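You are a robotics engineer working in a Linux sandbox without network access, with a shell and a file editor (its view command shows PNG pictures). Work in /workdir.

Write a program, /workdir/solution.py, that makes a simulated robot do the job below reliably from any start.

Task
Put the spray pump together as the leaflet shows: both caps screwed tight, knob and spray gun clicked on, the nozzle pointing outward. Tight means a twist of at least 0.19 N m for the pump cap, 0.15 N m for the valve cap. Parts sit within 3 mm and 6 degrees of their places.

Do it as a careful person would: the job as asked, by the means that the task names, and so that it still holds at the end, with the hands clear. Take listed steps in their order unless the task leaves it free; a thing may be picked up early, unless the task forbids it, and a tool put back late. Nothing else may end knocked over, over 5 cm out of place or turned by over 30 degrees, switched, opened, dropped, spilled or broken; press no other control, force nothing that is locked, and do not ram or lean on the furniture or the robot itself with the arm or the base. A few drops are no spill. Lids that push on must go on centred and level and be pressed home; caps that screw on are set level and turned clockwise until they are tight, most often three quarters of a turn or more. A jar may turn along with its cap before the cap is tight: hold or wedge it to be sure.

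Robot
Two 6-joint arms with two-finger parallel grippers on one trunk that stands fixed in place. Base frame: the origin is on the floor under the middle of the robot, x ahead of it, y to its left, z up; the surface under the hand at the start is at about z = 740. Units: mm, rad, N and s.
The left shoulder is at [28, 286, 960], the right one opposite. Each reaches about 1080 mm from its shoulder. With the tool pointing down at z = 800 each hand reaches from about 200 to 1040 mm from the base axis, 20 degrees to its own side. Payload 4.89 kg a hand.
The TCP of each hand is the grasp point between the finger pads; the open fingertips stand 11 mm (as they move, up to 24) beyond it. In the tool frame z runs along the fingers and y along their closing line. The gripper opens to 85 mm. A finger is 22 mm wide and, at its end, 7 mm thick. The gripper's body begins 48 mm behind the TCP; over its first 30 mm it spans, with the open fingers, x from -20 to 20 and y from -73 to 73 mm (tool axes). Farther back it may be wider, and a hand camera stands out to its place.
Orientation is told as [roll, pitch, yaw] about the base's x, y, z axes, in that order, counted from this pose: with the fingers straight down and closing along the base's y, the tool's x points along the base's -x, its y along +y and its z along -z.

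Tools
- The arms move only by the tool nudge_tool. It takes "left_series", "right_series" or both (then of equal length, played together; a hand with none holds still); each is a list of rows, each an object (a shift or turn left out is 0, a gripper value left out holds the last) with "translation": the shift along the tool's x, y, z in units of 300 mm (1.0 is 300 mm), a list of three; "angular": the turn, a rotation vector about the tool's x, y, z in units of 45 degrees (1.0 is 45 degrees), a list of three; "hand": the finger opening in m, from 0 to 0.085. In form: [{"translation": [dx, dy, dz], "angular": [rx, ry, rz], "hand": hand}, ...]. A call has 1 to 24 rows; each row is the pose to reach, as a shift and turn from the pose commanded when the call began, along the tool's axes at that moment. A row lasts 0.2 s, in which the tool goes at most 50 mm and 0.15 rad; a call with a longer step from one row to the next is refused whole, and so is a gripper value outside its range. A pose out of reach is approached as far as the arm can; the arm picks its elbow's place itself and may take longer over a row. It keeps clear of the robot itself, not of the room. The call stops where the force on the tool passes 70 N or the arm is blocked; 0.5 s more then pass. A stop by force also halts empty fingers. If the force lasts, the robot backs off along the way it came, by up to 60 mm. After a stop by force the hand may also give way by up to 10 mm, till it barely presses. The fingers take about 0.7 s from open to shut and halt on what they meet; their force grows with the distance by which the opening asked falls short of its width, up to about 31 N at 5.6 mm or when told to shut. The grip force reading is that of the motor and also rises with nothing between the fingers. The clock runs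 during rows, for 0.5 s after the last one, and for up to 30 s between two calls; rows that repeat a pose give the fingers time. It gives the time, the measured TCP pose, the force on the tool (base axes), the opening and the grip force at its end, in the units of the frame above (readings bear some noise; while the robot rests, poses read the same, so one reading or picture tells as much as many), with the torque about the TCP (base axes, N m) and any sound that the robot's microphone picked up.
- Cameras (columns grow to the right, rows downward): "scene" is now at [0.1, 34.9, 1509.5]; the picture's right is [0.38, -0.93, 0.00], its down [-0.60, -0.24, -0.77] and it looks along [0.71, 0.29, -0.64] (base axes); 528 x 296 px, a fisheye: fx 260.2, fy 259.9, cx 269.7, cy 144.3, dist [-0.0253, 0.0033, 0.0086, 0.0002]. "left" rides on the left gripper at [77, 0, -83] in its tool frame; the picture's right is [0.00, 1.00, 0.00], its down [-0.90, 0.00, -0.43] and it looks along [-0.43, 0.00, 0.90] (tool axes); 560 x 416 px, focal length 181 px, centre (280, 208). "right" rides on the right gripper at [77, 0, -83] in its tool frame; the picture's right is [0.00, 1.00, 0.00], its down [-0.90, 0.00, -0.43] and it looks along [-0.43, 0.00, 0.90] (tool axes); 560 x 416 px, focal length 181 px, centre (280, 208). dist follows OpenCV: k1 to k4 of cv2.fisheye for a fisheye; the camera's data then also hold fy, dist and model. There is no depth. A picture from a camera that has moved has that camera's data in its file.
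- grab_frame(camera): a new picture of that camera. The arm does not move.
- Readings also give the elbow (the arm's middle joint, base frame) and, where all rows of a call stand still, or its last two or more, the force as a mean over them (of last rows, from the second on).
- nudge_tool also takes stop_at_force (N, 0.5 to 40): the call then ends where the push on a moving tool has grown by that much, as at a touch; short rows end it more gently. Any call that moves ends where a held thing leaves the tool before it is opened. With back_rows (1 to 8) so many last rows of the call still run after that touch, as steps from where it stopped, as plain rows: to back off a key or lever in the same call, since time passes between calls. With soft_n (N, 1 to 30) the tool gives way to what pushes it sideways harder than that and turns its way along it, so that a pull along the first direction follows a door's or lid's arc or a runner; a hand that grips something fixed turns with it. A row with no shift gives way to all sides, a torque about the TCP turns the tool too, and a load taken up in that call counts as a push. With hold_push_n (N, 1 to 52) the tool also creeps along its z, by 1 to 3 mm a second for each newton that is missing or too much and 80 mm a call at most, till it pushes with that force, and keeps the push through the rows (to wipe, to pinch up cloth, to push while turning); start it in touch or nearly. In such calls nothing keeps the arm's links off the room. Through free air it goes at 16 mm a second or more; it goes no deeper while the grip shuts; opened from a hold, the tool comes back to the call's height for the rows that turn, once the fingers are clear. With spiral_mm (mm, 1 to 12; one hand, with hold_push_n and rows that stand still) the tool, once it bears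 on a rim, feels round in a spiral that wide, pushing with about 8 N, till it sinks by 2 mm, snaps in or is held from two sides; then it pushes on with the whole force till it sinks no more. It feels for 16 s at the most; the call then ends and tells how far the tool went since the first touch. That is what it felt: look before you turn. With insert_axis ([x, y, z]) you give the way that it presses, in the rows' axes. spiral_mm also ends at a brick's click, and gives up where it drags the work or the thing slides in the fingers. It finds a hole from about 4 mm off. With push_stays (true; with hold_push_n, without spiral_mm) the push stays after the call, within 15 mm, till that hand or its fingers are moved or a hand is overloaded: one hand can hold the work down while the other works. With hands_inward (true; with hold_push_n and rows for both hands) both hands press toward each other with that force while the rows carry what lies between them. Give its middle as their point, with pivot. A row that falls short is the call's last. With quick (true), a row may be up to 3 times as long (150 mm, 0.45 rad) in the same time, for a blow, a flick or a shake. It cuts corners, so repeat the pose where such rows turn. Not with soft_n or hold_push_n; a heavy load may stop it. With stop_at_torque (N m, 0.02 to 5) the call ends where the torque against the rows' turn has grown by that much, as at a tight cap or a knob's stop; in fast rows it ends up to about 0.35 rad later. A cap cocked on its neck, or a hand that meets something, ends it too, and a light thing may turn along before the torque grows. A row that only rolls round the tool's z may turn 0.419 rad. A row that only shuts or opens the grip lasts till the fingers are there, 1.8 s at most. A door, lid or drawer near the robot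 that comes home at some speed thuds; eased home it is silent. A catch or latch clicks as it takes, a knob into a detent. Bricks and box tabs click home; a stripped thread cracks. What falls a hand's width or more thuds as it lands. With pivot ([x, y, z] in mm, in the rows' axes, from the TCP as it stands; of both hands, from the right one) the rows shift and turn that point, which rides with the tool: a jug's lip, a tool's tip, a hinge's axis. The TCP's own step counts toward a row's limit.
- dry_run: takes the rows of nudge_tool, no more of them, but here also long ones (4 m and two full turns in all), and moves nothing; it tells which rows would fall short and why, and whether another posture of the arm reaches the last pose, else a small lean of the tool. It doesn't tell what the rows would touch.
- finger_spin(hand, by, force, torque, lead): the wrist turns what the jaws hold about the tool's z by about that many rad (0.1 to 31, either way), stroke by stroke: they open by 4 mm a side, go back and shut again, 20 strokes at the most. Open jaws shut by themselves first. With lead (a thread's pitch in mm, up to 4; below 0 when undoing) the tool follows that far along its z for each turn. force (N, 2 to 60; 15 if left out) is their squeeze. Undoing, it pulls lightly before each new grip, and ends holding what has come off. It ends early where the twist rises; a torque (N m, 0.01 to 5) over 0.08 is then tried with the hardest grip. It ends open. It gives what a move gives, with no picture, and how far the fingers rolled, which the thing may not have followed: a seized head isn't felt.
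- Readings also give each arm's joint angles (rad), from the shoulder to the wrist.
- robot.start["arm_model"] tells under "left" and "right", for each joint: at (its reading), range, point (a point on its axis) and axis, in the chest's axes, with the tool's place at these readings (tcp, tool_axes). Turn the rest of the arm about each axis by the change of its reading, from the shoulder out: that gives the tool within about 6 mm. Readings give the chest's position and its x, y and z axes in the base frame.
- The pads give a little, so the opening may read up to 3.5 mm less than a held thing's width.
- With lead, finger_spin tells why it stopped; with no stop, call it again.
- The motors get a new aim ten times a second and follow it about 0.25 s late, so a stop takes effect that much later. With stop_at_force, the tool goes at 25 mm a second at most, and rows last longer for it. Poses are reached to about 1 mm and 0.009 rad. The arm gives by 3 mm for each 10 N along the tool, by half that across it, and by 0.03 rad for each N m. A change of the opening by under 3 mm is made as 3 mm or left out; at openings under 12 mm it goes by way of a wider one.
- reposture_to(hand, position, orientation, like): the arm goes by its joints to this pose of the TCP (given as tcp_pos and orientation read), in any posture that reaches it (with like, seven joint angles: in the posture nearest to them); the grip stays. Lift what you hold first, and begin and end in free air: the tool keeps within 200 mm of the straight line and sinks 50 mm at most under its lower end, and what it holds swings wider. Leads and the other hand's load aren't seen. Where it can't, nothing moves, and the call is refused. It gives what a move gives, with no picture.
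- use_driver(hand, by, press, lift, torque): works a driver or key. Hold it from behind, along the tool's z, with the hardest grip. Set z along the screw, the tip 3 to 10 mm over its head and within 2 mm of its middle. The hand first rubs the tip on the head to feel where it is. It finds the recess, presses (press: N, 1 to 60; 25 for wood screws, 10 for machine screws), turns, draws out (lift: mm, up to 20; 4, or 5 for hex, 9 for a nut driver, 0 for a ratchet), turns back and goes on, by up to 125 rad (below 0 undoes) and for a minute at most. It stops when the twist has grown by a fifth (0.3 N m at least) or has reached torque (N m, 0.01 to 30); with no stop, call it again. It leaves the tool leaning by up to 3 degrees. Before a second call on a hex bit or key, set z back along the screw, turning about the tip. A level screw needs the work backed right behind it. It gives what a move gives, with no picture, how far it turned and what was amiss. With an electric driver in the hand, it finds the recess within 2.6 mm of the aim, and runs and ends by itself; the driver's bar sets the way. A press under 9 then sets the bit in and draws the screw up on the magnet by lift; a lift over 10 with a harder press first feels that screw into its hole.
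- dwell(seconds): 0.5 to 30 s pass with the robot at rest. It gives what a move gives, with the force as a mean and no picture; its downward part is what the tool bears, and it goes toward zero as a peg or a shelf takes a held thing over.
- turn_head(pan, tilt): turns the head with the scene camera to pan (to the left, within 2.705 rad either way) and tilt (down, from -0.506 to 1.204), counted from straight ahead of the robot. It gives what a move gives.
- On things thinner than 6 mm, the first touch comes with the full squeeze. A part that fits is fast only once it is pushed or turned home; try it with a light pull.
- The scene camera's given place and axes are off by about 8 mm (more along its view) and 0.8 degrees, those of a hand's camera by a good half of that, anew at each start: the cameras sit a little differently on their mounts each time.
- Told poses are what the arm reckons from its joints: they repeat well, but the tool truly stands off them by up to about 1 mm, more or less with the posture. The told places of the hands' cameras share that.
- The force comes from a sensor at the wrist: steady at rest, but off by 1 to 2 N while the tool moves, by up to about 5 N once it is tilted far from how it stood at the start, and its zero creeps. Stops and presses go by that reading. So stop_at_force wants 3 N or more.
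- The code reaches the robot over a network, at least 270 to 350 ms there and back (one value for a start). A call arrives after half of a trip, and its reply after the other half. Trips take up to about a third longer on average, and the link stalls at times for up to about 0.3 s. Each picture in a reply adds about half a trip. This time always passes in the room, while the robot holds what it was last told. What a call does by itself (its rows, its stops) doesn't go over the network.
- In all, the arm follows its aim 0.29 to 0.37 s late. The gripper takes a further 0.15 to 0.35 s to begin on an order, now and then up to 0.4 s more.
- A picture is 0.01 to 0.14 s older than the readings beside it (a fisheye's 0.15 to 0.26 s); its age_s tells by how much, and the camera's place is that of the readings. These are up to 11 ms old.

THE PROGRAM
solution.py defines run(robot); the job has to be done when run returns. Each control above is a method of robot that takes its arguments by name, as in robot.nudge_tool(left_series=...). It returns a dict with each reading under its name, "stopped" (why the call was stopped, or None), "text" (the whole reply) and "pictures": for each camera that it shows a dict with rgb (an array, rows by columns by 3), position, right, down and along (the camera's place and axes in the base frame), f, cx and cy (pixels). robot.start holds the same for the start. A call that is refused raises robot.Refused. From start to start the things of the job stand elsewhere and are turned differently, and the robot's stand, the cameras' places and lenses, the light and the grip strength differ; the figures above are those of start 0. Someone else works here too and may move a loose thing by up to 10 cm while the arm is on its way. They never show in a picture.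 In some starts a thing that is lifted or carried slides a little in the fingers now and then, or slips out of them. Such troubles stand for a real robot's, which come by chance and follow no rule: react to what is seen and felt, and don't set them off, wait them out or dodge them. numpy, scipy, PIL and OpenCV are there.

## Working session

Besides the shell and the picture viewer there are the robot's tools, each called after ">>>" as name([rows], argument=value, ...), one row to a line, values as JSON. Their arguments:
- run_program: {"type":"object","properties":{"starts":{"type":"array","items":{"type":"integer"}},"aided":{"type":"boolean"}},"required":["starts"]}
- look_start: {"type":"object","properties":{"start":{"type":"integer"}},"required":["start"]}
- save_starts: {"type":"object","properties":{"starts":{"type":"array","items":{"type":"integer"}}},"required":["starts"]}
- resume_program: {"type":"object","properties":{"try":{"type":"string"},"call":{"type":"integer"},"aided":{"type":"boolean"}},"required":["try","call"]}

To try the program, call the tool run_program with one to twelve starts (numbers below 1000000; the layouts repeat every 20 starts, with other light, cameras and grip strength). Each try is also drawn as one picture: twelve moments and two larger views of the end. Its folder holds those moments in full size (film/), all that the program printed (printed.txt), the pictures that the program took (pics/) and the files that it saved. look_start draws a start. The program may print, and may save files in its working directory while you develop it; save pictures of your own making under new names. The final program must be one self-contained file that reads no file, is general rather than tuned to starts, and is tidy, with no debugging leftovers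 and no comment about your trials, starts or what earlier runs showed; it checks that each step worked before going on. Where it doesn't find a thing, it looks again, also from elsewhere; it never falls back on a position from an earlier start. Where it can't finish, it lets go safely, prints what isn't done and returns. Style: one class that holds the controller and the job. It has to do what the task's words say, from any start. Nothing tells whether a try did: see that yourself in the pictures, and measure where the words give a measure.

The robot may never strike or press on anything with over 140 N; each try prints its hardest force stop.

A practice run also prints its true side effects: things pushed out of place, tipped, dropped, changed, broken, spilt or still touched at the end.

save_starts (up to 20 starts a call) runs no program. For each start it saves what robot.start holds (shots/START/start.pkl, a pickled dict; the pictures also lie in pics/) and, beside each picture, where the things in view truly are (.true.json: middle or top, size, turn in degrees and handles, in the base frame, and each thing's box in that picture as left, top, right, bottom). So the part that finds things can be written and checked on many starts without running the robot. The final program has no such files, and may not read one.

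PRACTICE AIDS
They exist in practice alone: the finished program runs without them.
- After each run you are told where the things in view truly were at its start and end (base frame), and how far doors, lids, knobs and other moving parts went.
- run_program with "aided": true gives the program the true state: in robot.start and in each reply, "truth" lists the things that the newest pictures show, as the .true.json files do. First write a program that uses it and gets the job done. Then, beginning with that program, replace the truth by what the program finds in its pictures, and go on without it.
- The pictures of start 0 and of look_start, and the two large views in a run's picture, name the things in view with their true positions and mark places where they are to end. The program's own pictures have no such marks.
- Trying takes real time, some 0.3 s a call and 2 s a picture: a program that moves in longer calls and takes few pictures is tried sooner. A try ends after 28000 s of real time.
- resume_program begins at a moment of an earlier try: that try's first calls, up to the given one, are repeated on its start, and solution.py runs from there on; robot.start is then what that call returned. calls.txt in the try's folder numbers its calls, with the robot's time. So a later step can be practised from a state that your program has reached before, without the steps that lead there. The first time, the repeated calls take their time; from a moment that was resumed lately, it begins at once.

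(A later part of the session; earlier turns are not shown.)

```bash
cd /workdir && cat src/40_parts.py
```

```text
    # ---------------------------------------------------------------- finding the parts

    def balance_white(self, views):
        spots = self.place(self.tank, [(x, y, TANK_HEIGHT) for x in (-34, 34) for y in (-55, -35, 35, 55)])
        samples = []
        for view in views:
            pixels = self.project(view, spots)
            seen = self.in_picture(view, pixels) & np.isinf(self.obstruction(view, self.rays(view, pixels), tank=False))
            samples.append(self.sample(cv2.blur(view.rgb, (5, 5)), pixels[None])[0][seen])
        self.white[views[0].hand] = np.log(np.mean(np.vstack(samples), 0) + 6)

    def coarse_rays(self, view):
        """Rays through the middles of the picture's 2 x 2 blocks, and the shape of that grid."""
        pixels = np.moveaxis(np.mgrid[:view.rgb.shape[0]:2, :view.rgb.shape[1]:2][::-1], 0, -1) + 0.5
        return self.rays(view, pixels.reshape(-1, 2)), pixels.shape[:2]

    def shades(self, view):
        """How much each pixel looks like each material, from 0 to 1."""
        if view.shades is None:
            log = np.log(cv2.GaussianBlur(view.rgb, (0, 0), 0.7) + 6) - self.white[view.hand]
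            redness, yellowness, light = log[..., 0] - log[..., 1], log[..., 1] - log[..., 2], log.mean(2)
            pixels = np.moveaxis(np.mgrid[:light.shape[0], :light.shape[1]][::-1], 0, -1)
            ground = self.local(self.tank, self.on_plane(view, pixels, self.tank[2, 3]))[..., :2]
            on_board = ((ground > BOARD[0] + 6) & (ground < BOARD[1] - 6)).all(-1)

            def ramp(value, low, high):
                return np.clip((value - low) / (high - low), 0, 1).astype(np.float32)

            warmth = redness + yellowness
            cool = ramp(warmth, 0.25, 0.12)
            neutral = np.where(on_board, cool, ramp(cv2.blur(warmth, (3, 3)), 0.04, 0))
            dark = np.maximum(cool * ramp(light, -0.55, -0.85), ramp(light, -1.7, -2.1))
            golden = ramp(redness, 0.8, 0.6)
            view.shades = {"red": ramp(redness, 0.4, 0.7), "yellow": golden * ramp(yellowness, 0.35, 0.55),
                           "brass": golden * ramp(yellowness, 0.2, 0.4), "white": neutral * ramp(light, -1.4, -0.9),
                           "grey": np.maximum(neutral, dark), "blue": ramp(warmth, -0.1, -0.35)}
        return view.shades

    def likeness(self, view, solids, others, slack=0, shades=None):
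        """How well the colours of solids fill their outline and end there, at the best shift within slack pixels."""
        shades, eye = shades or self.shades(view), view.camera[:3, 3]
        rims = self.project(view, self.skin(solids, 200))
        low, high = np.maximum(rims.min(0) - 7, -60), np.minimum(rims.max(0) + 7, np.add(view.rgb.shape[1::-1], 60))
        if (high - low).min() < 12:
            return Record(score=0.0, shift=np.zeros(2), weight=0.0, share=0.0)
        step = max(1.0, np.sqrt(np.prod(high - low) / 1600))
        (columns, rows), spare = ((high - low) / step).astype(int) + 1, int(np.ceil(slack / step))
        window = low + step * np.moveaxis(np.mgrid[-spare:rows + spare, -spare:columns + spare][::-1], 0, -1)
        pixels = window[spare:spare + rows, spare:spare + columns]
        rays = self.rays(view, pixels.reshape(-1, 2))
        depth, material = (a.reshape(rows, columns) for a in self.cast(solids, eye, rays))
        cover = np.where(self.in_picture(view, pixels, 0), self.obstruction(view, rays, others).reshape(rows, -1), 0)
        body = np.isfinite(depth)
        seen = body & (cover > depth) & (material != "any")
        if seen.sum() < 8:
            return Record(score=0.0, shift=np.zeros(2), weight=0.0, share=0.0)
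        gaps = {m: cv2.distanceTransform(np.uint8(material != m), cv2.DIST_L2, 3) * step for m in set(material[seen])}
        gap = cv2.distanceTransform(np.uint8(~body), cv2.DIST_L2, 3) * step
        ground = self.local(self.tank, self.on_plane(view, pixels, self.tank[2, 3]))[..., :2]
        on_table = ((ground > BOARD[0] - (45, 120)) & (ground < BOARD[1] + (45, 120))).all(-1)
        ring = (gap > 1.6) & (gap < 3.6 + step) & np.isinf(cover) & on_table
        total = 0
        for m, to_material in gaps.items():
            kernel = (seen & (material == m)) / seen.sum() - (ring & (to_material <= gap)) / (ring.sum() + 10)
            total += cv2.matchTemplate(self.sample(shades[m], window), np.float32(kernel), cv2.TM_CCORR)
        _, score, _, best = cv2.minMaxLoc(total)
        share = seen.sum() / body.sum()
        return Record(score=score, shift=(np.array(best) - spare) * step, share=share,
                      weight=share * np.sqrt(seen.sum()) * step)

    def agreement(self, name, pose, views, others, slack=1):
        """Mean likeness over views, and the largest share of the part that one of them shows."""
        found = [self.likeness(view, self.solids(name, pose), others, slack) for view in views]
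        return (sum(f.score * f.weight for f in found) / (sum(f.weight for f in found) + 0.5),
                max(f.share for f in found))

    def surroundings(self, name=None):
        """Everything of known place but the named part."""
        return (self.fixtures(HOLDERS, self.tank) + self.fixed_solids(self.tank)
                + [s for n, pose in self.loose.items() if n != name for s in self.solids(n, pose)])

    def seat(self, name):
        """Where a part belongs; the spray gun's nozzle points away from the pump."""
        part = PARTS[name]
        return self.tank @ self.frame((*NECKS[part.neck], part.seat), self.turn(Z, -90))

    def ground(self, points):
        """Height of the table or the board under points."""
        xy = self.local(self.tank, points)[..., :2]
        return self.tank[2, 3] - BOARD_THICKNESS * ~((xy > BOARD[0]) & (xy < BOARD[1])).all(-1)

    def rest_on_ray(self, name, rotation, view, pixel, level):
        """A part so turned, with its middle seen at a pixel, at rest on the ground (level 0) or on the tank."""
        skin = (self.skin(self.solids(name, np.eye(4)), 8) - PARTS[name].length / 2 * Z) @ rotation.T
        height = self.tank[2, 3] + level - skin[:, 2].min()
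        for _ in range(0 if level else 2):
            height = (self.ground(self.on_plane(view, pixel, height) + skin) - skin[:, 2]).max()
        return self.frame(self.on_plane(view, pixel, height) - rotation[:, 2] * PARTS[name].length / 2, rotation)

    def middle(self, name, pose):
        return self.place(pose, PARTS[name].length / 2 * Z)

    def attitudes(self, name):
        """Batches of rotations in which a part may rest, the likeliest first."""
        def batch(tilts, step, spin=0):
            return [self.turn(Z, heading) @ self.turn(X, tilt) @ self.turn(Z, spin)
                    for tilt in tilts for heading in range(0, 360, step)]

        if name == "spray gun":
            return [batch([90], 15, -12) + batch([90], 15, 192), batch([0], 15)]
        lying = batch([PARTS[name].lying], 15 if PARTS[name].length < 99 else 8)
        return [batch([0, 180], 360), lying, batch([15, 30], 45) + batch([60, 120, 155], 30)]

    def blobs(self, name, view, others):
        """Patches of a part's colours that nothing known explains, and the shades with known things blanked."""
        rays, grid = self.coarse_rays(view)
        eye, size = view.camera[:3, 3], view.rgb.shape[1::-1]

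        def clear_of(distances):
            return 1 - cv2.dilate(cv2.resize(np.float32(np.isfinite(distances).reshape(grid)), size), np.ones((3, 3)))

        free = clear_of(self.obstruction(view, rays, others, tank=False))
        off_tank = clear_of(self.cast_boxes(self.tank, self.tank_boxes(5) + self.block_boxes(), eye, rays))
        shades = {m: shade * free * (off_tank if m in ("white", "grey", "brass") else 1)
                  for m, shade in self.shades(view).items()}
        own = np.max([shades[m] for m in PARTS[name].colours], 0)
        patches = cv2.morphologyEx(np.uint8(own > 0.5), cv2.MORPH_CLOSE, np.ones((3, 3)))
        _, _, stats, centres = cv2.connectedComponentsWithStats(patches)
        found = []
        for (_, _, width, height, count), pixel in zip(stats[1:], centres[1:]):
            spot = self.on_plane(view, pixel, self.tank[2, 3] + min(PARTS[name].length / 2, 30))
            ratio = count * (np.linalg.norm(spot - eye) / view.f) ** 2 / PARTS[name].area
            xy = self.local(self.tank, spot)[:2]
            if 0.12 < ratio < 8 and count > 8 and ((xy > SEARCH_AREA[0]) & (xy < SEARCH_AREA[1])).all():
                found.append(Record(view=view, shades=shades, pixel=pixel, slack=min(max(width, height) / 2, 45) + 3,
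                                    rank=abs(np.log(ratio)) + np.linalg.norm(spot - eye) / 300))
        return found

    def search(self, name, views, thorough, last=None):
        """The pose in which a part best explains the views, with its merit; last is where it was before."""
        part, others = PARTS[name], self.surroundings(name)
        guesses = [] if last is None else [last, self.flipped(name, last)]
        if hasattr(part, "holder"):
            guesses.append(self.tank @ self.frame((*HOLDERS[part.holder], 0)))
        if name == self.next_part():
            guesses.append(self.shifted(self.seat(name), (part.touch - part.seat) * Z * (name != "gasket")))
        best, blobs = Record(pose=None, merit=0.0), None
        for rotations in [None] + self.attitudes(name)[:None if thorough else 1]:
            if rotations:
                if blobs is None:
                    blobs = sorted((b for v in views for b in self.blobs(name, v, others)), key=lambda b: b.rank)[:8]
                guesses = [pose for blob in blobs for pose in self.guesses(name, blob, rotations, others)]
            guesses.sort(key=lambda p: self.oddness(name, p) - self.agreement(name, p, views, others, 2)[0])
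            for pose in guesses[:4]:
                found = self.refine(name, pose, views, others)
                best = found if found.merit > best.merit + 0.01 else best
            if best.merit > SURE:
                break
        return best

    def flipped(self, name, pose):
        """A pose turned end for end."""
        return self.swung(pose, self.turn(X if abs(pose[2, 2]) > 0.8 else Z, 180), self.middle(name, pose))

    def oddness(self, name, pose):
        """How unlikely it is, from 0 to 1, that a part has come to rest in a pose."""
        points, middle = self.skin(self.solids(name, pose), 6), self.middle(name, pose)
        xy = self.local(self.tank, middle)[:2]
        if not ((xy > SEARCH_AREA[0]) & (xy < SEARCH_AREA[1])).all():
            return 1.0
        if self.felt.get(name, 0) < 0 and np.linalg.norm(middle - self.middle(name, self.seat(name))) < 12:
            return 1.0
        inside = np.zeros(len(points), bool)
        for other in set(self.loose) - self.doubtful - {name}:
            for corners, _, frame in self.solids(other, self.loose[other]):
                x, y, z = self.local(frame, points).T
                (_, low), (radius, high) = corners.min(0), corners.max(0)
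                inside |= (np.hypot(x, y) < radius) & (z > low) & (z < high)
        if inside.mean() > 0.2:
            return 1.0
        odd = 0.08 * sum(n == name and np.linalg.norm(spot - middle) < 25 for n, spot in self.misses)
        odd += 0.1 * (xy[0] > LEAFLET_FOOT + 45)
        tilt = self.angle(pose[:3, 2], Z)
        if tilt < 3 or tilt > 177 or abs(tilt - PARTS[name].lying) < 7:
            return odd + (0.0 if tilt < 3 or name == "spray gun" else 0.05)
        propped = np.ptp(self.ground(points)) > 0 or cKDTree(self.scenery(name)).query(points)[0].min() < 5
        return odd + (0.1 if propped else 0.3)

    def guesses(self, name, blob, rotations, others):
        """The few poses among the rotations that best explain one blob."""
        view, rated = blob.view, []
        over = self.local(self.tank, self.on_plane(view, blob.pixel, self.tank[2, 3] + NECK_HEIGHT))[:2]
        for level, rotation in product((0, TANK_HEIGHT, NECK_HEIGHT) if (abs(over) < TANK_HALF).all() else (0,), rotations):
            pose = self.rest_on_ray(name, rotation, view, blob.pixel, level)
            found = self.likeness(view, self.solids(name, pose), others, blob.slack, blob.shades)
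            rated.append((found.score * min(found.share / 0.4, 1), rotation, blob.pixel + found.shift, level))
        poses = []
        for score, rotation, pixel, level in sorted(rated, key=lambda r: -r[0])[:3]:
            if score > 0.3:
                pose = self.rest_on_ray(name, rotation, view, pixel, level)
                pixel = pixel + self.likeness(view, self.solids(name, pose), others, 5).shift
                poses.append(self.rest_on_ray(name, rotation, view, pixel, level))
        return poses

    def refine(self, name, pose, views, others):
        """Fits a resting part to the edges in the views, and rates the result by edges and colours."""
        shown = sorted(((self.likeness(v, self.solids(name, pose), others), v) for v in views), key=lambda s: -s[0].weight)
        views = [view for seen, view in shown[:3] if seen.share > 0.15]
        if not views:
            return Record(pose=pose, merit=0.0, colour=0.0, support=0.0)
        axis = pose[:3, 2]
        across = X if abs(axis[2]) > 0.99 else self.unit(np.cross(Z, axis))
        if abs(axis[2]) > 0.998:
            sway = 1.5 if name == "suction tube" else 0
            spread = (8, 8, 0.3, sway, sway, 10)
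        elif abs(axis[2]) < 0.2:
            spread = (8, 8, 1, 2, 8, 10)
        else:
            spread = (8, 8, 3, 8, 8, 10)
        pose, support = self.fit(lambda p: self.solids(name, p), pose, views, spread,
                                 np.array([across, np.cross(Z, across), Z]).T, self.middle(name, pose), others)
        colour, share = self.agreement(name, pose, views, others, 0)
        merit = np.sqrt(max(colour, 0) * support) * min(share / 0.7, 1) - self.oddness(name, pose)
        return Record(pose=pose, merit=merit, colour=colour, support=support)

    def next_part(self):
        return next((name for name in PARTS if name not in self.fitted), None)

    def has_left(self, name, views):
        """Whether views from near by show that a part is no longer where it was."""
        pose, others = self.loose[name], self.surroundings(name)
        views = [view for view in views if np.linalg.norm((pose - view.tool)[:2, 3]) < 230]
        if not views:
            return False
        score, share = self.agreement(name, pose, views, others, 3)
        if share < 0.5 or score > 0.4:
            return False
        found = self.refine(name, pose, views, others)
        return found.colour < 0.15 or found.support < 0.5 or np.linalg.norm((found.pose - pose)[:3, 3]) > 6

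    def review(self, views, wanted):
        """Checks the remembered places of parts against new views, and looks for those that are missing."""
        names = [n for n in SEARCH_ORDER if n not in self.fitted and not (self.held and self.held.name == n)]
        gone = {name for name in names if self.is_known(name) and self.has_left(name, views)}
        last = {name: self.loose.pop(name) for name in names if name in gone or name in self.doubtful}
        for least in (SURE, FOUND):
            for name in (n for n in names if n not in self.loose):
                found = self.search(name, views, least == FOUND and (name in wanted or name in gone), last.get(name))
                if found.merit > least:
                    self.loose[name] = found.pose
                    self.doubtful.discard(name)
        for name in set(last) - set(self.loose):
            self.loose[name] = last[name]
            self.doubtful.add(name)

    def look_from(self, hand, x, y):
        """A view from over a spot of the tank's frame, or from as near to it as the arm reaches."""
        tools = [self.upright_tool(self.place(self.tank, (x - back, y, 250))) for back in range(0, 200, 20)]
        self.travel(hand, next((tool for tool in tools if self.arm(hand, tool).reaches), self.parking(hand)), 85)
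        return self.look(hand)

    def survey(self, wanted, views=()):
        """Looks over the board from more and more places until the wanted parts are found."""
        views = list(views)
        for spots in SURVEY_SPOTS:
            for hand in sorted(HANDS, key=lambda h: h != self.active_hand()):
                self.park(OTHER[hand])
                views += [self.look_from(hand, x, y * SIDE[hand]) for x, y in spots]
            self.review(views, wanted)
            if all(self.is_known(name) for name in wanted):
                return
            views = []

    def is_known(self, name):
        return name in self.loose and name not in self.doubtful

    def distrust(self, name):
        """Has a part looked for again, with less faith in the place where it was thought to be."""
        self.doubtful.add(name)
        self.misses.append((name, self.middle(name, self.loose[name])))
```

```bash
cd /workdir && cat src/50_motion.py src/60_grasp.py | head -c 29000
```

```text
    # ---------------------------------------------------------------- moving

    def call(self, control, **arguments):
        reply = getattr(self.robot, control)(**arguments)
        self.readings.update(reply)
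        self.tool = {hand: self.read_tool(hand) for hand in HANDS}
        self.clicked |= any(line.startswith("heard") and ("snap" in line or "click" in line)
                            for line in reply["text"].splitlines())
        return reply

    def read_tool(self, hand):
        axes = Rotation.from_euler("xyz", self.readings[f"{hand}_orientation"]).as_matrix()
        return self.frame(self.readings[f"{hand}_tcp_pos"], axes @ FINGERS_DOWN)

    def opening(self, hand):
        return self.readings[f"{hand}_grip_width"]

    def nudge(self, hand, rows, **options):
        return self.call("nudge_tool", **{f"{hand}_series": rows}, **options)

    def set_opening(self, hand, opening):
        self.nudge(hand, [{"hand": min(opening, 85) / 1000}])

    def arm(self, hand, tool):
        """The arm's posture at a tool pose: the tool's lean (a rotation vector) and yaw, the wrist's twist,
        the middles of the wrist's three housings, and whether the arm reaches that far."""
        axis = tool[:3, 2]
        lean = self.unit(np.cross(-Z, axis)) * self.angle(-Z, axis)
        upright = self.turn(-lean, 1) @ tool[:3, :3]
        shoulder, wrist = np.array([60, 420 * SIDE[hand], 960]), tool[:3, 3] - 242 * axis
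        x, y, _ = wrist - shoulder
        pan = np.degrees(np.arctan2(y, x) + SIDE[hand] * np.arcsin(min(134 / np.hypot(x, y), 1)))
        twist = (np.degrees(np.arctan2(-upright[0, 1], upright[1, 1])) - pan + 180) % 360 - 180
        normal = self.turn(Z, pan) @ Y
        housing = wrist + 100 * self.unit(np.cross(normal, axis))
        forearm = housing + 127 * SIDE[hand] * normal
        return Record(lean=lean, yaw=pan + twist, twist=twist, housings=np.array([wrist, housing, forearm]),
                      reaches=170 < np.linalg.norm(forearm - shoulder) < 795 and abs(twist) < 160)

    def path(self, hand, start, goal, stride, swing=7.5):
        """Poses along a straight move; the wrist turns the way that keeps it within its range."""
        a, b = self.arm(hand, start), self.arm(hand, goal)
        turning = np.hypot(np.linalg.norm(b.lean - a.lean), b.yaw - a.yaw) * (1 + np.linalg.norm([a.lean, b.lean]) / 400)
        count = int(max(np.linalg.norm((goal - start)[:3, 3]) / stride, turning / swing)) + 1
        return [self.frame(start[:3, 3] + u * (goal - start)[:3, 3],
                           self.turn(a.lean + u * (b.lean - a.lean), 1) @ self.turn(Z, a.yaw + u * (b.yaw - a.yaw))
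                           @ FINGERS_DOWN) for u in np.r_[np.arange(1, count), count - 0.3, count] / count]

    def move(self, hand, goal, stride=45, opening=None, rest=0, **options):
        """Moves in a straight line and tells why it stopped short, if it did."""
        start = self.tool[hand]
        poses = self.path(hand, start, goal, stride) + [goal] * rest
        for leg in np.array_split(np.array(poses), (len(poses) - 1) // 23 + 1):
            steps = np.linalg.inv(start) @ leg
            rows = [{"translation": (step[:3, 3] / 300).tolist(),
                     "angular": (Rotation.from_matrix(step[:3, :3]).as_rotvec(degrees=True) / 45).tolist()}
                    for step in steps]
            if opening is not None and abs(min(opening, 85) - self.opening(hand)) > 1:
                rows[0]["hand"] = min(opening, 85) / 1000
            stopped, start = self.nudge(hand, rows, **options)["stopped"], leg[-1]
            self.check_held()
            if stopped:
                return stopped
        return None

    def go(self, hand, goal, opening=None, stride=45):
        """A move through free air that has to arrive; a hand that carries something goes gently."""
        if self.held and self.held.hand == hand:
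            stride = min(stride, CARRY_STRIDE)
        for _ in range(3):
            stopped = self.move(hand, goal, stride, opening)
            if stopped and "held thing" not in stopped:
                break
            error = np.linalg.inv(goal) @ self.tool[hand]
            if np.linalg.norm(error[:3, 3]) < 4 and Rotation.from_matrix(error[:3, :3]).magnitude() < 0.04:
                return
        raise RuntimeError(f"the {hand} hand did not get where it was sent")

    def feel(self, hand, goal, force=5, stride=5):
        """A slow move that ends at a touch; tells whether there was one."""
        stopped = self.move(hand, goal, stride, stop_at_force=force)
        if stopped and "held thing" in stopped:
            stopped = self.move(hand, goal, stride, stop_at_force=force)
        return bool(stopped)

    def aim(self, hand, goal, point):
        """Brings a point that rides with the tool (given in its axes) exactly to where the goal has it."""
        for _ in range(3):
            self.move(hand, goal, 12, rest=2)
            if np.linalg.norm((self.place(goal, point) - self.place(self.tool[hand], point))[:2]) < 0.35:
                return

    def press(self, hand, force, **options):
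        """Pushes straight down with a force, then takes the load off; returns the tool's pose under load."""
        self.nudge(hand, [{}] * 4, hold_push_n=force, insert_axis=(-self.tool[hand][2, :3]).tolist(), **options)
        self.check_held()
        loaded, push = self.tool[hand], self.readings[f"{hand}_wrist_force"][2]
        self.move(hand, self.shifted(loaded, 0.48 * max(push - 2, 0) * Z), 6)
        return loaded

    def feel_rise(self, hand, spot, opening, yaw):
        """How far a level face stands above a spot, felt with the fingertips; -12 where they meet nothing."""
        level = self.upright_tool(spot + self.fingertip(opening) * Z, yaw)
        self.go(hand, self.shifted(level, 35 * Z), opening)
        self.go(hand, self.shifted(level, 16 * Z), opening, 8)
        self.feel(hand, self.shifted(level, -12 * Z), 4, 2.5)
        return self.tool[hand][2, 3] - level[2, 3]

    def check_held(self):
        if self.held and self.opening(self.held.hand) < max(self.held.width - 5, 2.5):
            self.loose[self.held.name] = self.fallen_pose()
            self.doubtful.add(self.held.name)
            self.held = None
            raise RuntimeError("it slipped out of the fingers")

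    def fallen_pose(self):
        x, y, _ = self.place(self.tool[self.held.hand], self.held.pose[:3, 3])
        return self.frame((x, y, self.tank[2, 3]))

    # ---------------------------------------------------------------- keeping clear

    def scenery(self, name=None):
        """Points on everything that stands on the board, the named part apart."""
        return np.vstack([self.box_skin(self.tank, self.tank_boxes(1) + self.block_boxes(), 6),
                          self.skin(self.surroundings(name), 5)])

    def obstacles(self, hand, name=None):
        """Points on everything that a hand may not touch: the scenery, the leaflet and the other hand."""
        y, z = np.mgrid[-330:331:15, -12:260:15].reshape(2, -1)
        foot = np.full(len(y), float(LEAFLET_FOOT))
        for part in filter(self.is_known, self.loose):
            points = self.local(self.tank, self.skin(self.solids(part, self.loose[part]), 200))
            rear = points[points[:, 0].argmax()]
            foot = np.maximum(foot, rear[0] + 14 - 0.29 * np.abs(y - rear[1]))
        other = self.box_skin(self.tool[OTHER[hand]], self.hand_boxes(self.opening(OTHER[hand])), 9)
        return np.vstack([self.scenery(name), self.place(self.tank, np.c_[foot + z / 2, y, z]), other])

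    def gap(self, tool, boxes, points):
        """The least distance, up to 25, between boxes that ride with the tool and points."""
        points = self.local(tool, points)
        points = points[((points > boxes[:, 0].min(0) - 25) & (points < boxes[:, 1].max(0) + 25)).all(1)]
        outside = np.maximum(np.maximum(boxes[:, :1] - points, points - boxes[:, 1:]), 0)
        return float(np.sqrt((outside ** 2).sum(2).min(initial=625)))

    def clearance(self, hand, tool, boxes, points):
        """The room that is left around the hand and the wrist; below zero where the arm does not reach."""
        arm = self.arm(hand, tool)
        if not arm.reaches:
            return -1.0
        low = points[points[:, 2] < self.tank[2, 3] + 262]
        wrist = min(np.linalg.norm(low - housing, axis=1).min() for housing in arm.housings) - 62
        return min(self.gap(tool, boxes, points), wrist)

    def lowest(self, tool, boxes):
        """Height of the lowest corner of boxes that ride with the tool."""
        return tool[2, 3] + (boxes * tool[2, :3]).min(1).sum(1).min()

    def bulk(self, hand, opening=None):
        """Boxes around the hand and what it carries."""
        boxes = np.vstack([self.hand_boxes(w) for w in {self.opening(hand), min(opening or self.opening(hand), 85)}])
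        if self.held and self.held.hand == hand:
            skin = self.skin(self.solids(self.held.name, self.held.pose), 200)
            boxes = np.vstack([boxes, [(skin.min(0), skin.max(0))]])
        return boxes

    def raised(self, tool, boxes, height=CLEAR_HEIGHT):
        """A pose lifted, where needed, until its lowest point is that high over the board."""
        return self.shifted(tool, max(self.tank[2, 3] + height - self.lowest(tool, boxes), 0) * Z)

    def travel(self, hand, goal, opening=None):
        """Up, across over everything, and down."""
        boxes, points = self.bulk(hand, opening), self.obstacles(hand)
        start = self.tool[hand]
        for height in range(CLEAR_HEIGHT, 330, 15):
            up, over = self.raised(start, boxes, height), self.raised(goal, boxes, height)
            if all(self.gap(pose, boxes, points) > 12 and self.lowest(pose, boxes) > self.tank[2, 3] + CLEAR_HEIGHT - 8
                   for pose in self.path(hand, up, over, 20, 10)):
                break
        if up[2, 3] > start[2, 3] + 3:
            self.go(hand, up, stride=30)
        if over[2, 3] > goal[2, 3] + 3:
            self.go(hand, over, opening)
        self.go(hand, goal, opening, 45 if over[2, 3] <= goal[2, 3] + 3 else 25)

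    def parking(self, hand):
        return self.upright_tool(self.place(self.tank, (-40, 400 * SIDE[hand], 340)))

    def park(self, hand):
        if np.linalg.norm((self.tool[hand] - self.parking(hand))[:3, 3]) > 30:
            self.travel(hand, self.parking(hand), 85)

    def active_hand(self):
        return max(HANDS, key=lambda hand: np.linalg.norm((self.tool[hand] - self.parking(hand))[:3, 3]))

    # ---------------------------------------------------------------- grasping

    def grip(self, name, end, lean, spin, side=1, higher=0):
        """A grip on a part's top or foot, leaning from its axis about the closing line: the tool in the part's frame."""
        width, tips, offset = getattr(PARTS[name], end)
        rotation = self.turn(Z, spin) @ (FINGERS_DOWN if end == "top" else np.eye(3)) @ self.turn(Y, lean)
        bite = min(max(width / 2 - 2.5, 3), 12) if abs(lean) > 45 else 7
        back = higher + bite * np.cos(np.radians(lean)) + 11 * abs(np.sin(np.radians(lean)))
        position = (tips + (back if end == "top" else -back)) * Z + rotation @ (0, side * offset, bite - self.fingertip(width))
        return Record(end=end, lean=lean, width=width, offset=side * offset, tool=self.frame(position, rotation))

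    def approach_boxes(self, width, opening):
        """What the hand sweeps as it comes in along its axis and shuts."""
        boxes = np.vstack([self.hand_boxes(min(opening, 85)), self.hand_boxes(width)[:8]])
        boxes[:, 0, 2] = -290
        return boxes

    def fouls(self, name, grip):
        """Whether the hand would meet the spray gun's nozzle or, in a makeshift grip, more of a part than it should."""
        body, *nozzle = self.solids(name, np.eye(4))
        if nozzle and self.gap(grip.tool, self.hand_boxes(grip.width + 18), self.skin(nozzle, 4)) < 2:
            return True
        return not (grip.end or grip.offset or self.gap(grip.tool, self.hand_boxes(grip.width + 3), self.skin([body], 6)))

    def grasp_options(self, name, pose, fine):
        """Grips that come at a resting part from above and serve to fit it, each with a measure of its awkwardness."""
        part = PARTS[name]
        leans = {sign * lean for sign in (1, -1) for lean in ((0, 6, 12, 18, 25, 32) if fine else (0, 12, 25))}
        rises = {0, np.clip(part.length - part.top[1] - 7, 0, 9)} if fine else {0}
        ways = ([("top", lean, rise) for lean in leans for rise in rises]
                + [("foot", sign * lean, 0) for sign in (1, -1) for lean in (90, 78, 65, 30)])
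        for (end, lean, rise), spin, side in product(ways, self.spins(pose, 5 if fine else 15), self.sides(name)):
            slant = abs(lean) if end == "top" else 120 - abs(lean)
            yield 0.2 * rise + 0.2 * slant, self.grip(name, end, lean, spin, side, rise)

    def makeshift_options(self, name, pose):
        """Grips that only serve to bring a part into the open: from any side, off its middle or by its two ends."""
        part, leans = PARTS[name], range(-36, 37, 12) if name == "gasket" else range(-132, 133, 12)
        places = [("foot", shift) for shift in ((0, -22, 22, 36) if part.length > 99 else (0, 6))]
        places += [("top", 0)] if name != "barrel" else []
        for (end, shift), lean, spin, side in product(places, leans, self.spins(pose, 10), self.sides(name)):
            grip = self.grip(name, end, lean, spin, side, shift)
            grip.end = None
            yield 22 + 0.05 * abs(shift), grip
        for spin, flip in product(self.spins(pose, 6) if part.length <= 40 else (), (90, -90)):
            rotation = self.turn(Z, spin) @ self.turn(X, flip)
            tool = self.frame(part.length / 2 * Z + rotation[:, 2] * (3 - self.fingertip(part.length)), rotation)
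            yield 22, Record(end=None, lean=0, width=part.length, offset=0, tool=tool)

    @staticmethod
    def spins(pose, step):
        """Turns about a part's axis, beginning with one that lays the closing line level."""
        level = pose[2, :3] if abs(pose[2, 2]) < 0.998 else pose[0, :3]
        return np.degrees(np.arctan2(level[1], level[0])) + np.arange(0, 360, step)

    @staticmethod
    def sides(name):
        """The gasket is taken by its wall, with either finger inside."""
        return (1, -1) if name == "gasket" else (1,)

    def from_above(self, name, pose, options):
        """The grips that keep the tool steep enough, the handiest first."""
        kept = []
        for effort, grip in options:
            tool = pose @ grip.tool
            tilt, skew = self.angle(-Z, tool[:3, 2]), abs(90 - self.angle(Z, tool[:3, 1]))
            if tilt < 37 and not self.fouls(name, grip):
                kept.append((effort + 0.15 * tilt + 0.1 * skew, grip))
        return sorted(kept, key=lambda option: option[0])

    def plan_grasp(self, name, shunned):
        """The hand, grip and opening that leave the most room, with the least lean."""
        pose = self.loose[name]
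        hand = "left" if self.local(self.tank, pose[:3, 3])[1] > 0 else "right"
        self.park(OTHER[hand])
        points = self.obstacles(hand, name)
        points = points[np.linalg.norm(points - pose[:3, 3], axis=1) < 450]
        best = Record(cost=np.inf, room=0)
        for options in (self.grasp_options(name, pose, False), self.grasp_options(name, pose, True),
                        self.makeshift_options(name, pose)):
            for effort, grip in self.from_above(name, pose, options):
                tool = pose @ grip.tool
                effort += (0.012 * abs(self.arm(hand, tool).twist)
                           + 4 * sum(np.abs(tool[:3, :3] - old[:3, :3]).max() < 0.4 for old in shunned))
                tips = self.place(tool, list(product((-11, 11), (-grip.width / 2, grip.width / 2),
                                                     [self.fingertip(grip.width)])))
                sunk = (self.ground(tips) + 1.2 - tips[:, 2]).max()
                if sunk > 3 or effort - 20 > best.cost:
                    continue
                tool = self.shifted(tool, max(sunk, 0) * Z)
                for spare in (16,) if name == "gasket" else (20, 10):
                    boxes = self.approach_boxes(grip.width, grip.width + spare)
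                    room = self.clearance(hand, tool, boxes, points)
                    for up in (30, 60, 90, 120) if room > 1 and self.angle(-Z, tool[:3, 2]) > 3 else ():
                        room = min(room, self.clearance(hand, self.shifted(tool, up * Z), boxes, points))
                    cost = effort + 3 * (spare == 10) - 0.5 * min(room, 10) - 3 * min(room, 5)
                    if room > 1 and cost < best.cost:
                        best = Record(cost=cost, hand=hand, grip=grip, own=np.linalg.inv(pose) @ tool, room=room,
                                      opening=grip.width + spare, boxes=boxes)
            if best.room > 4:
                break
        if np.isinf(best.cost):
            self.distrust(name)
            raise RuntimeError("there is no room to grasp it")
        return best

    def stands_still(self, name, plan, views):
        """Looks again on the way to a part and sharpens its pose; false if the plan no longer holds."""
        before = self.loose[name]
        self.review(views[-1:], [name])
        if self.loose[name] is not before or not self.is_known(name):
            return False
        found = self.search(name, views, True, before)
        if found.merit < FOUND:
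            self.distrust(name)
            return False
        self.loose[name] = found.pose
        change = np.linalg.inv(before) @ found.pose
        return (np.linalg.norm(change[:3, 3]) < 8 and Rotation.from_matrix(change[:3, :3]).magnitude() < 0.2
                and self.clearance(plan.hand, found.pose @ plan.own, plan.boxes, self.obstacles(plan.hand, name))
                > min(plan.room, 4) - 1.5)

    def is_home(self, name, pose):
        """Whether a part sits in or on its neck, fastened or not."""
        own, part = np.linalg.inv(self.seat(name)) @ pose, PARTS[name]
        x, y, top = self.place(own, part.length * Z)
        return (np.hypot(x, y) < 3.5 and -3 < top - part.length < 3 + part.touch - part.seat
                and self.angle(own[:3, 2], Z) < 5)

    def nozzle_error(self, name, pose):
        """Degrees by which the spray gun's nozzle is turned from pointing outward; zero for the round parts."""
        own = np.linalg.inv(self.seat(name)) @ pose
        return np.degrees(np.arctan2(own[1, 0], own[0, 0])) if name == "spray gun" else 0.0

    def pick(self, name):
        """Finds a part and grasps it; leaves it if it turns out to sit in its place and needs no push."""
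        shunned = []
        for _ in range(2 * ATTEMPTS):
            if not self.is_known(name):
                self.recall(name)
            pose = self.loose[name]
            if self.is_home(name, pose) and name not in self.felt and (
                    not hasattr(PARTS[name], "clicks")
                    or self.clicked and abs(self.nozzle_error(name, pose)) < NOZZLE_SLACK):
                return
            plan = self.plan_grasp(name, shunned)
            hand = plan.hand
            reach = self.local(plan.own, self.skin(self.solids(name, np.eye(4)), 200))[:, 2].min()
            back = self.frame((reach - self.fingertip(plan.opening) - 12) * Z)
            self.travel(hand, self.raised(pose @ plan.own @ back, plan.boxes, CLEAR_HEIGHT + 25), plan.opening)
            views = [self.look(hand)]
            if not self.stands_still(name, plan, views):
                continue
            self.go(hand, self.loose[name] @ plan.own @ back, plan.opening, 20)
            views.append(self.look(hand))
            if not self.stands_still(name, plan, views):
                continue
            goal = self.loose[name] @ plan.own
            self.move(hand, goal @ back, 12, rest=1)
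            self.feel(hand, goal, 4)
            arrived = np.linalg.norm((self.tool[hand] - goal)[:3, 3]) < 2.5
            if arrived and not self.has_left(name, [self.look(hand)]):
                self.set_opening(hand, 0)
                if abs(self.opening(hand) - plan.grip.width) < 4:
                    self.take(name, hand, plan.grip, self.loose.pop(name))
                    if plan.grip.end:
                        return
                    self.set_down()
                    continue
                self.set_opening(hand, plan.opening)
                self.distrust(name)
            shunned.append(goal)
            self.go(hand, goal @ back, stride=12)
        raise RuntimeError("it could not be grasped")

    def recall(self, name):
        """Looks for a part around the place where it was last known, then everywhere."""
        views = []
        if name in self.loose:
            x, y, _ = self.local(self.tank, self.loose[name][:3, 3])
            hand = "left" if y > 0 else "right"
            self.park(OTHER[hand])
            views = [self.look_from(hand, np.clip(x + dx, -110, 130), y + dy * SIDE[hand])
                     for dx, dy in ((0, 50), (90, -30))]
            self.review(views, [name])
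        if not self.is_known(name):
            self.survey([name], views)
        if not self.is_known(name):
            self.misses.clear()
            raise RuntimeError("it was not found")

    def take(self, name, hand, grip, pose):
        """Notes a part as held: shutting has centred it between the pads and squared it to them."""
        own = np.linalg.inv(self.tool[hand]) @ pose
        if grip.end:
            pinch = self.place(own, self.place(grip.tool, (0, -grip.offset, self.fingertip(grip.width) - 7)) * Z)
            axis, squared = own[:3, 2], self.unit(own[:3, 2] * (1, 0, 1))
            own = self.swung(own, self.turn(self.unit(np.cross(axis, squared)), self.angle(axis, squared)), pinch)
            own = self.shifted(own, (-grip.offset - pinch[1]) * Y)
        self.held = Record(name=name, hand=hand, end=grip.end, pose=own, width=self.opening(hand),
                           upward=Z if grip.end == "top" else pose[2, :3])
        self.felt.pop(name, None)

    def measure_held(self, view, doubt=False):
        """Fits the held part's pose in the fingers; tells whether it has slid or swung.

        It is expected to slide out along the fingers; other slips are looked for in doubt or where nothing fits."""
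        held, tool = self.held, view.tool
        pivot, pose = self.place(tool, (0, 0, self.fingertip(view.opening) - 7)), tool @ held.pose
        sway, spin = (6, 1) if held.end == "foot" else (2 if held.name == "gasket" else 0.6, 6)

        def fitted(start, unlikely, across=0.4):
            found, support = self.fit(lambda p: self.solids(held.name, p), start, [view],
                                      (across, 0.7, 1.2, sway, 0.5, spin), tool[:3, :3], pivot)
            colour = self.likeness(view, self.solids(held.name, found), ()).score
            return Record(pose=found, merit=support + 0.4 * colour - unlikely)

        trials = [fitted(self.shifted(pose, z * tool[:3, 2]), 0.06 * (z > 0) + 0.01 * z) for z in (0, 4, 8)]
        points, _, normals = self.contour(view, self.solids(held.name, pose))
        if len(points) > 10 and (doubt or max(trial.merit for trial in trials) < 0.6):
            slips = np.array(list(product(np.arange(-9, 9.1, 1.5), np.arange(-9, 16, 1.5), np.arange(-30, 31, 2.5))))
            turns = Rotation.from_rotvec(slips[:, 2:] * tool[:3, 1], degrees=True).as_matrix()
            shifts = slips[:, :1] * tool[:3, 0] + slips[:, 1:2] * tool[:3, 2]
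            moved = (points[::2] - pivot) @ turns.transpose(0, 2, 1) + (pivot + shifts)[:, None]
            unlikely = 0.1 + 0.004 * np.abs(slips[:, 2]) + 0.004 * np.linalg.norm(shifts, axis=1)
            merit = self.edge_merit(view, self.project(view, moved), normals[::2]) - unlikely
            trials += [fitted(self.shifted(self.swung(pose, turns[k], pivot), shifts[k]), unlikely[k], 1.2)
                       for k in np.argsort(-merit)[:15:3]]
        best = max(trials, key=lambda trial: trial.merit)
        held.pose = np.linalg.inv(tool) @ best.pose
        return best is not trials[0]

    # ---------------------------------------------------------------- passing a part from hand to hand

    def plan_handover(self):
        """Where the hands meet, leaning toward each other, so that the free one can grip the part's top."""
        name, giver = self.held.name, self.held.hand
        taker, own = OTHER[giver], np.linalg.inv(self.held.pose)
        giving = self.box_skin(own, self.hand_boxes(self.opening(giver)), 4)
        points = self.obstacles(giver)
        points = points[points[:, 2] < self.tank[2, 3] + 262]
        here = self.local(self.tank, self.tool[giver][:3, 3])
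        spots = [self.place(self.tank, (-30, np.sign(here[1]) * y, z)) for z in (110, 150, 190) for y in (230, 290)]
        closing = np.degrees(np.arctan2(own[1, 1], own[0, 1])) - 90
        best = Record(cost=np.inf)
        for lean, spin, side, higher in product((0, -25, 25), closing + np.arange(0, 360, 15),
                                                self.sides(name), (0, 2, 4, 6, 9)):
            grip = self.grip(name, "top", lean, spin, side, higher)
            apart = self.angle(own[:3, 2], grip.tool[:3, 2])
            boxes = self.approach_boxes(grip.width, grip.width + 16)
            effort = 0.2 * abs(lean) + 0.6 * higher + 4 * abs(own[:3, 1] @ grip.tool[:3, 1]) + 0.1 * max(apart - 90, 0)
            if (effort > best.cost or apart > 135 or PARTS[name].top[1] + higher > PARTS[name].length - 4
                    or self.fouls(name, grip) or self.gap(grip.tool, boxes, giving) < 2.5):
                continue
            down, across = self.unit(own[:3, 2] + grip.tool[:3, 2]), self.unit(own[:3, 2] - grip.tool[:3, 2])
            for (rank, spot), azimuth in product(enumerate(spots), (0, 20, -20)):
                toward = self.turn(Z, azimuth) @ Y * -SIDE[giver]
                rotation = np.array([-Z, toward, np.cross(-Z, toward)]).T @ [down, across, np.cross(down, across)]
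                pose = self.frame(spot - rotation @ own[:3, 3], rotation)
                twists = [abs(self.arm(h, pose @ t).twist) for h, t in ((giver, own), (taker, grip.tool))]
                cost = effort + 0.3 * rank + 0.03 * abs(azimuth) + 0.004 * sum(twists)
                if cost < best.cost and all(self.clearance(h, self.shifted(pose @ t, up * Z), b, points) > 20
                                            for h, t, b in ((giver, own, self.bulk(giver)), (taker, grip.tool, boxes))
                                            for up in (0, 50)):
                    best = Record(cost=cost, pose=pose, grip=grip)
        if np.isinf(best.cost):
            raise RuntimeError("the other hand has no room to take it")
        return best

    def hand_over(self):
        """Passes a part that is held by its foot to the other hand, which grips its top."""
        name, giver = self.held.name, self.held.hand
        taker = OTHER[giver]
        for _ in range(3):
            plan = self.plan_handover()
            planned = self.held.pose
            self.travel(giver, plan.pose @ np.linalg.inv(planned))
            self.measure_held(self.look(giver))
            if np.linalg.norm(self.middle(name, self.held.pose) - self.middle(name, planned)) < 2:
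                break
        grip, pose = plan.grip, self.tool[giver] @ self.held.pose
        back = self.frame((PARTS[name].top[1] - PARTS[name].length - 16) * Z)
        self.travel(taker, pose @ grip.tool @ back @ self.frame(-70 * Z), grip.width + 16)
        self.go(taker, pose @ grip.tool @ back, stride=15)
        view = self.look(taker)
        pose = self.fit(lambda p: self.solids(name, p), pose, [view], (1.5, 1.5, 1, 1.5, 1.5, 3), pose[:3, :3],
                        self.middle(name, pose), reaches=(5, 3, 2, 1.5, 1.2))[0]
        self.move(taker, pose @ grip.tool @ back, 12, rest=1)
        self.feel(taker, pose @ grip.tool, 4)
        if np.linalg.norm((self.tool[taker] - pose @ grip.tool)[:3, 3]) < 3:
            self.set_opening(taker, 0)
        if abs(self.opening(taker) - grip.width) > 4:
            self.set_opening(taker, grip.width + 16)
            self.go(taker, self.tool[taker] @ back @ self.frame(-70 * Z), stride=15)
            raise RuntimeError("the other hand missed it")
        self.take(name, taker, grip, pose)
        self.set_opening(giver, self.opening(giver) + 16)
        self.go(giver, self.tool[giver] @ self.frame(-90 * Z), stride=15)
        self.park(giver)
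```

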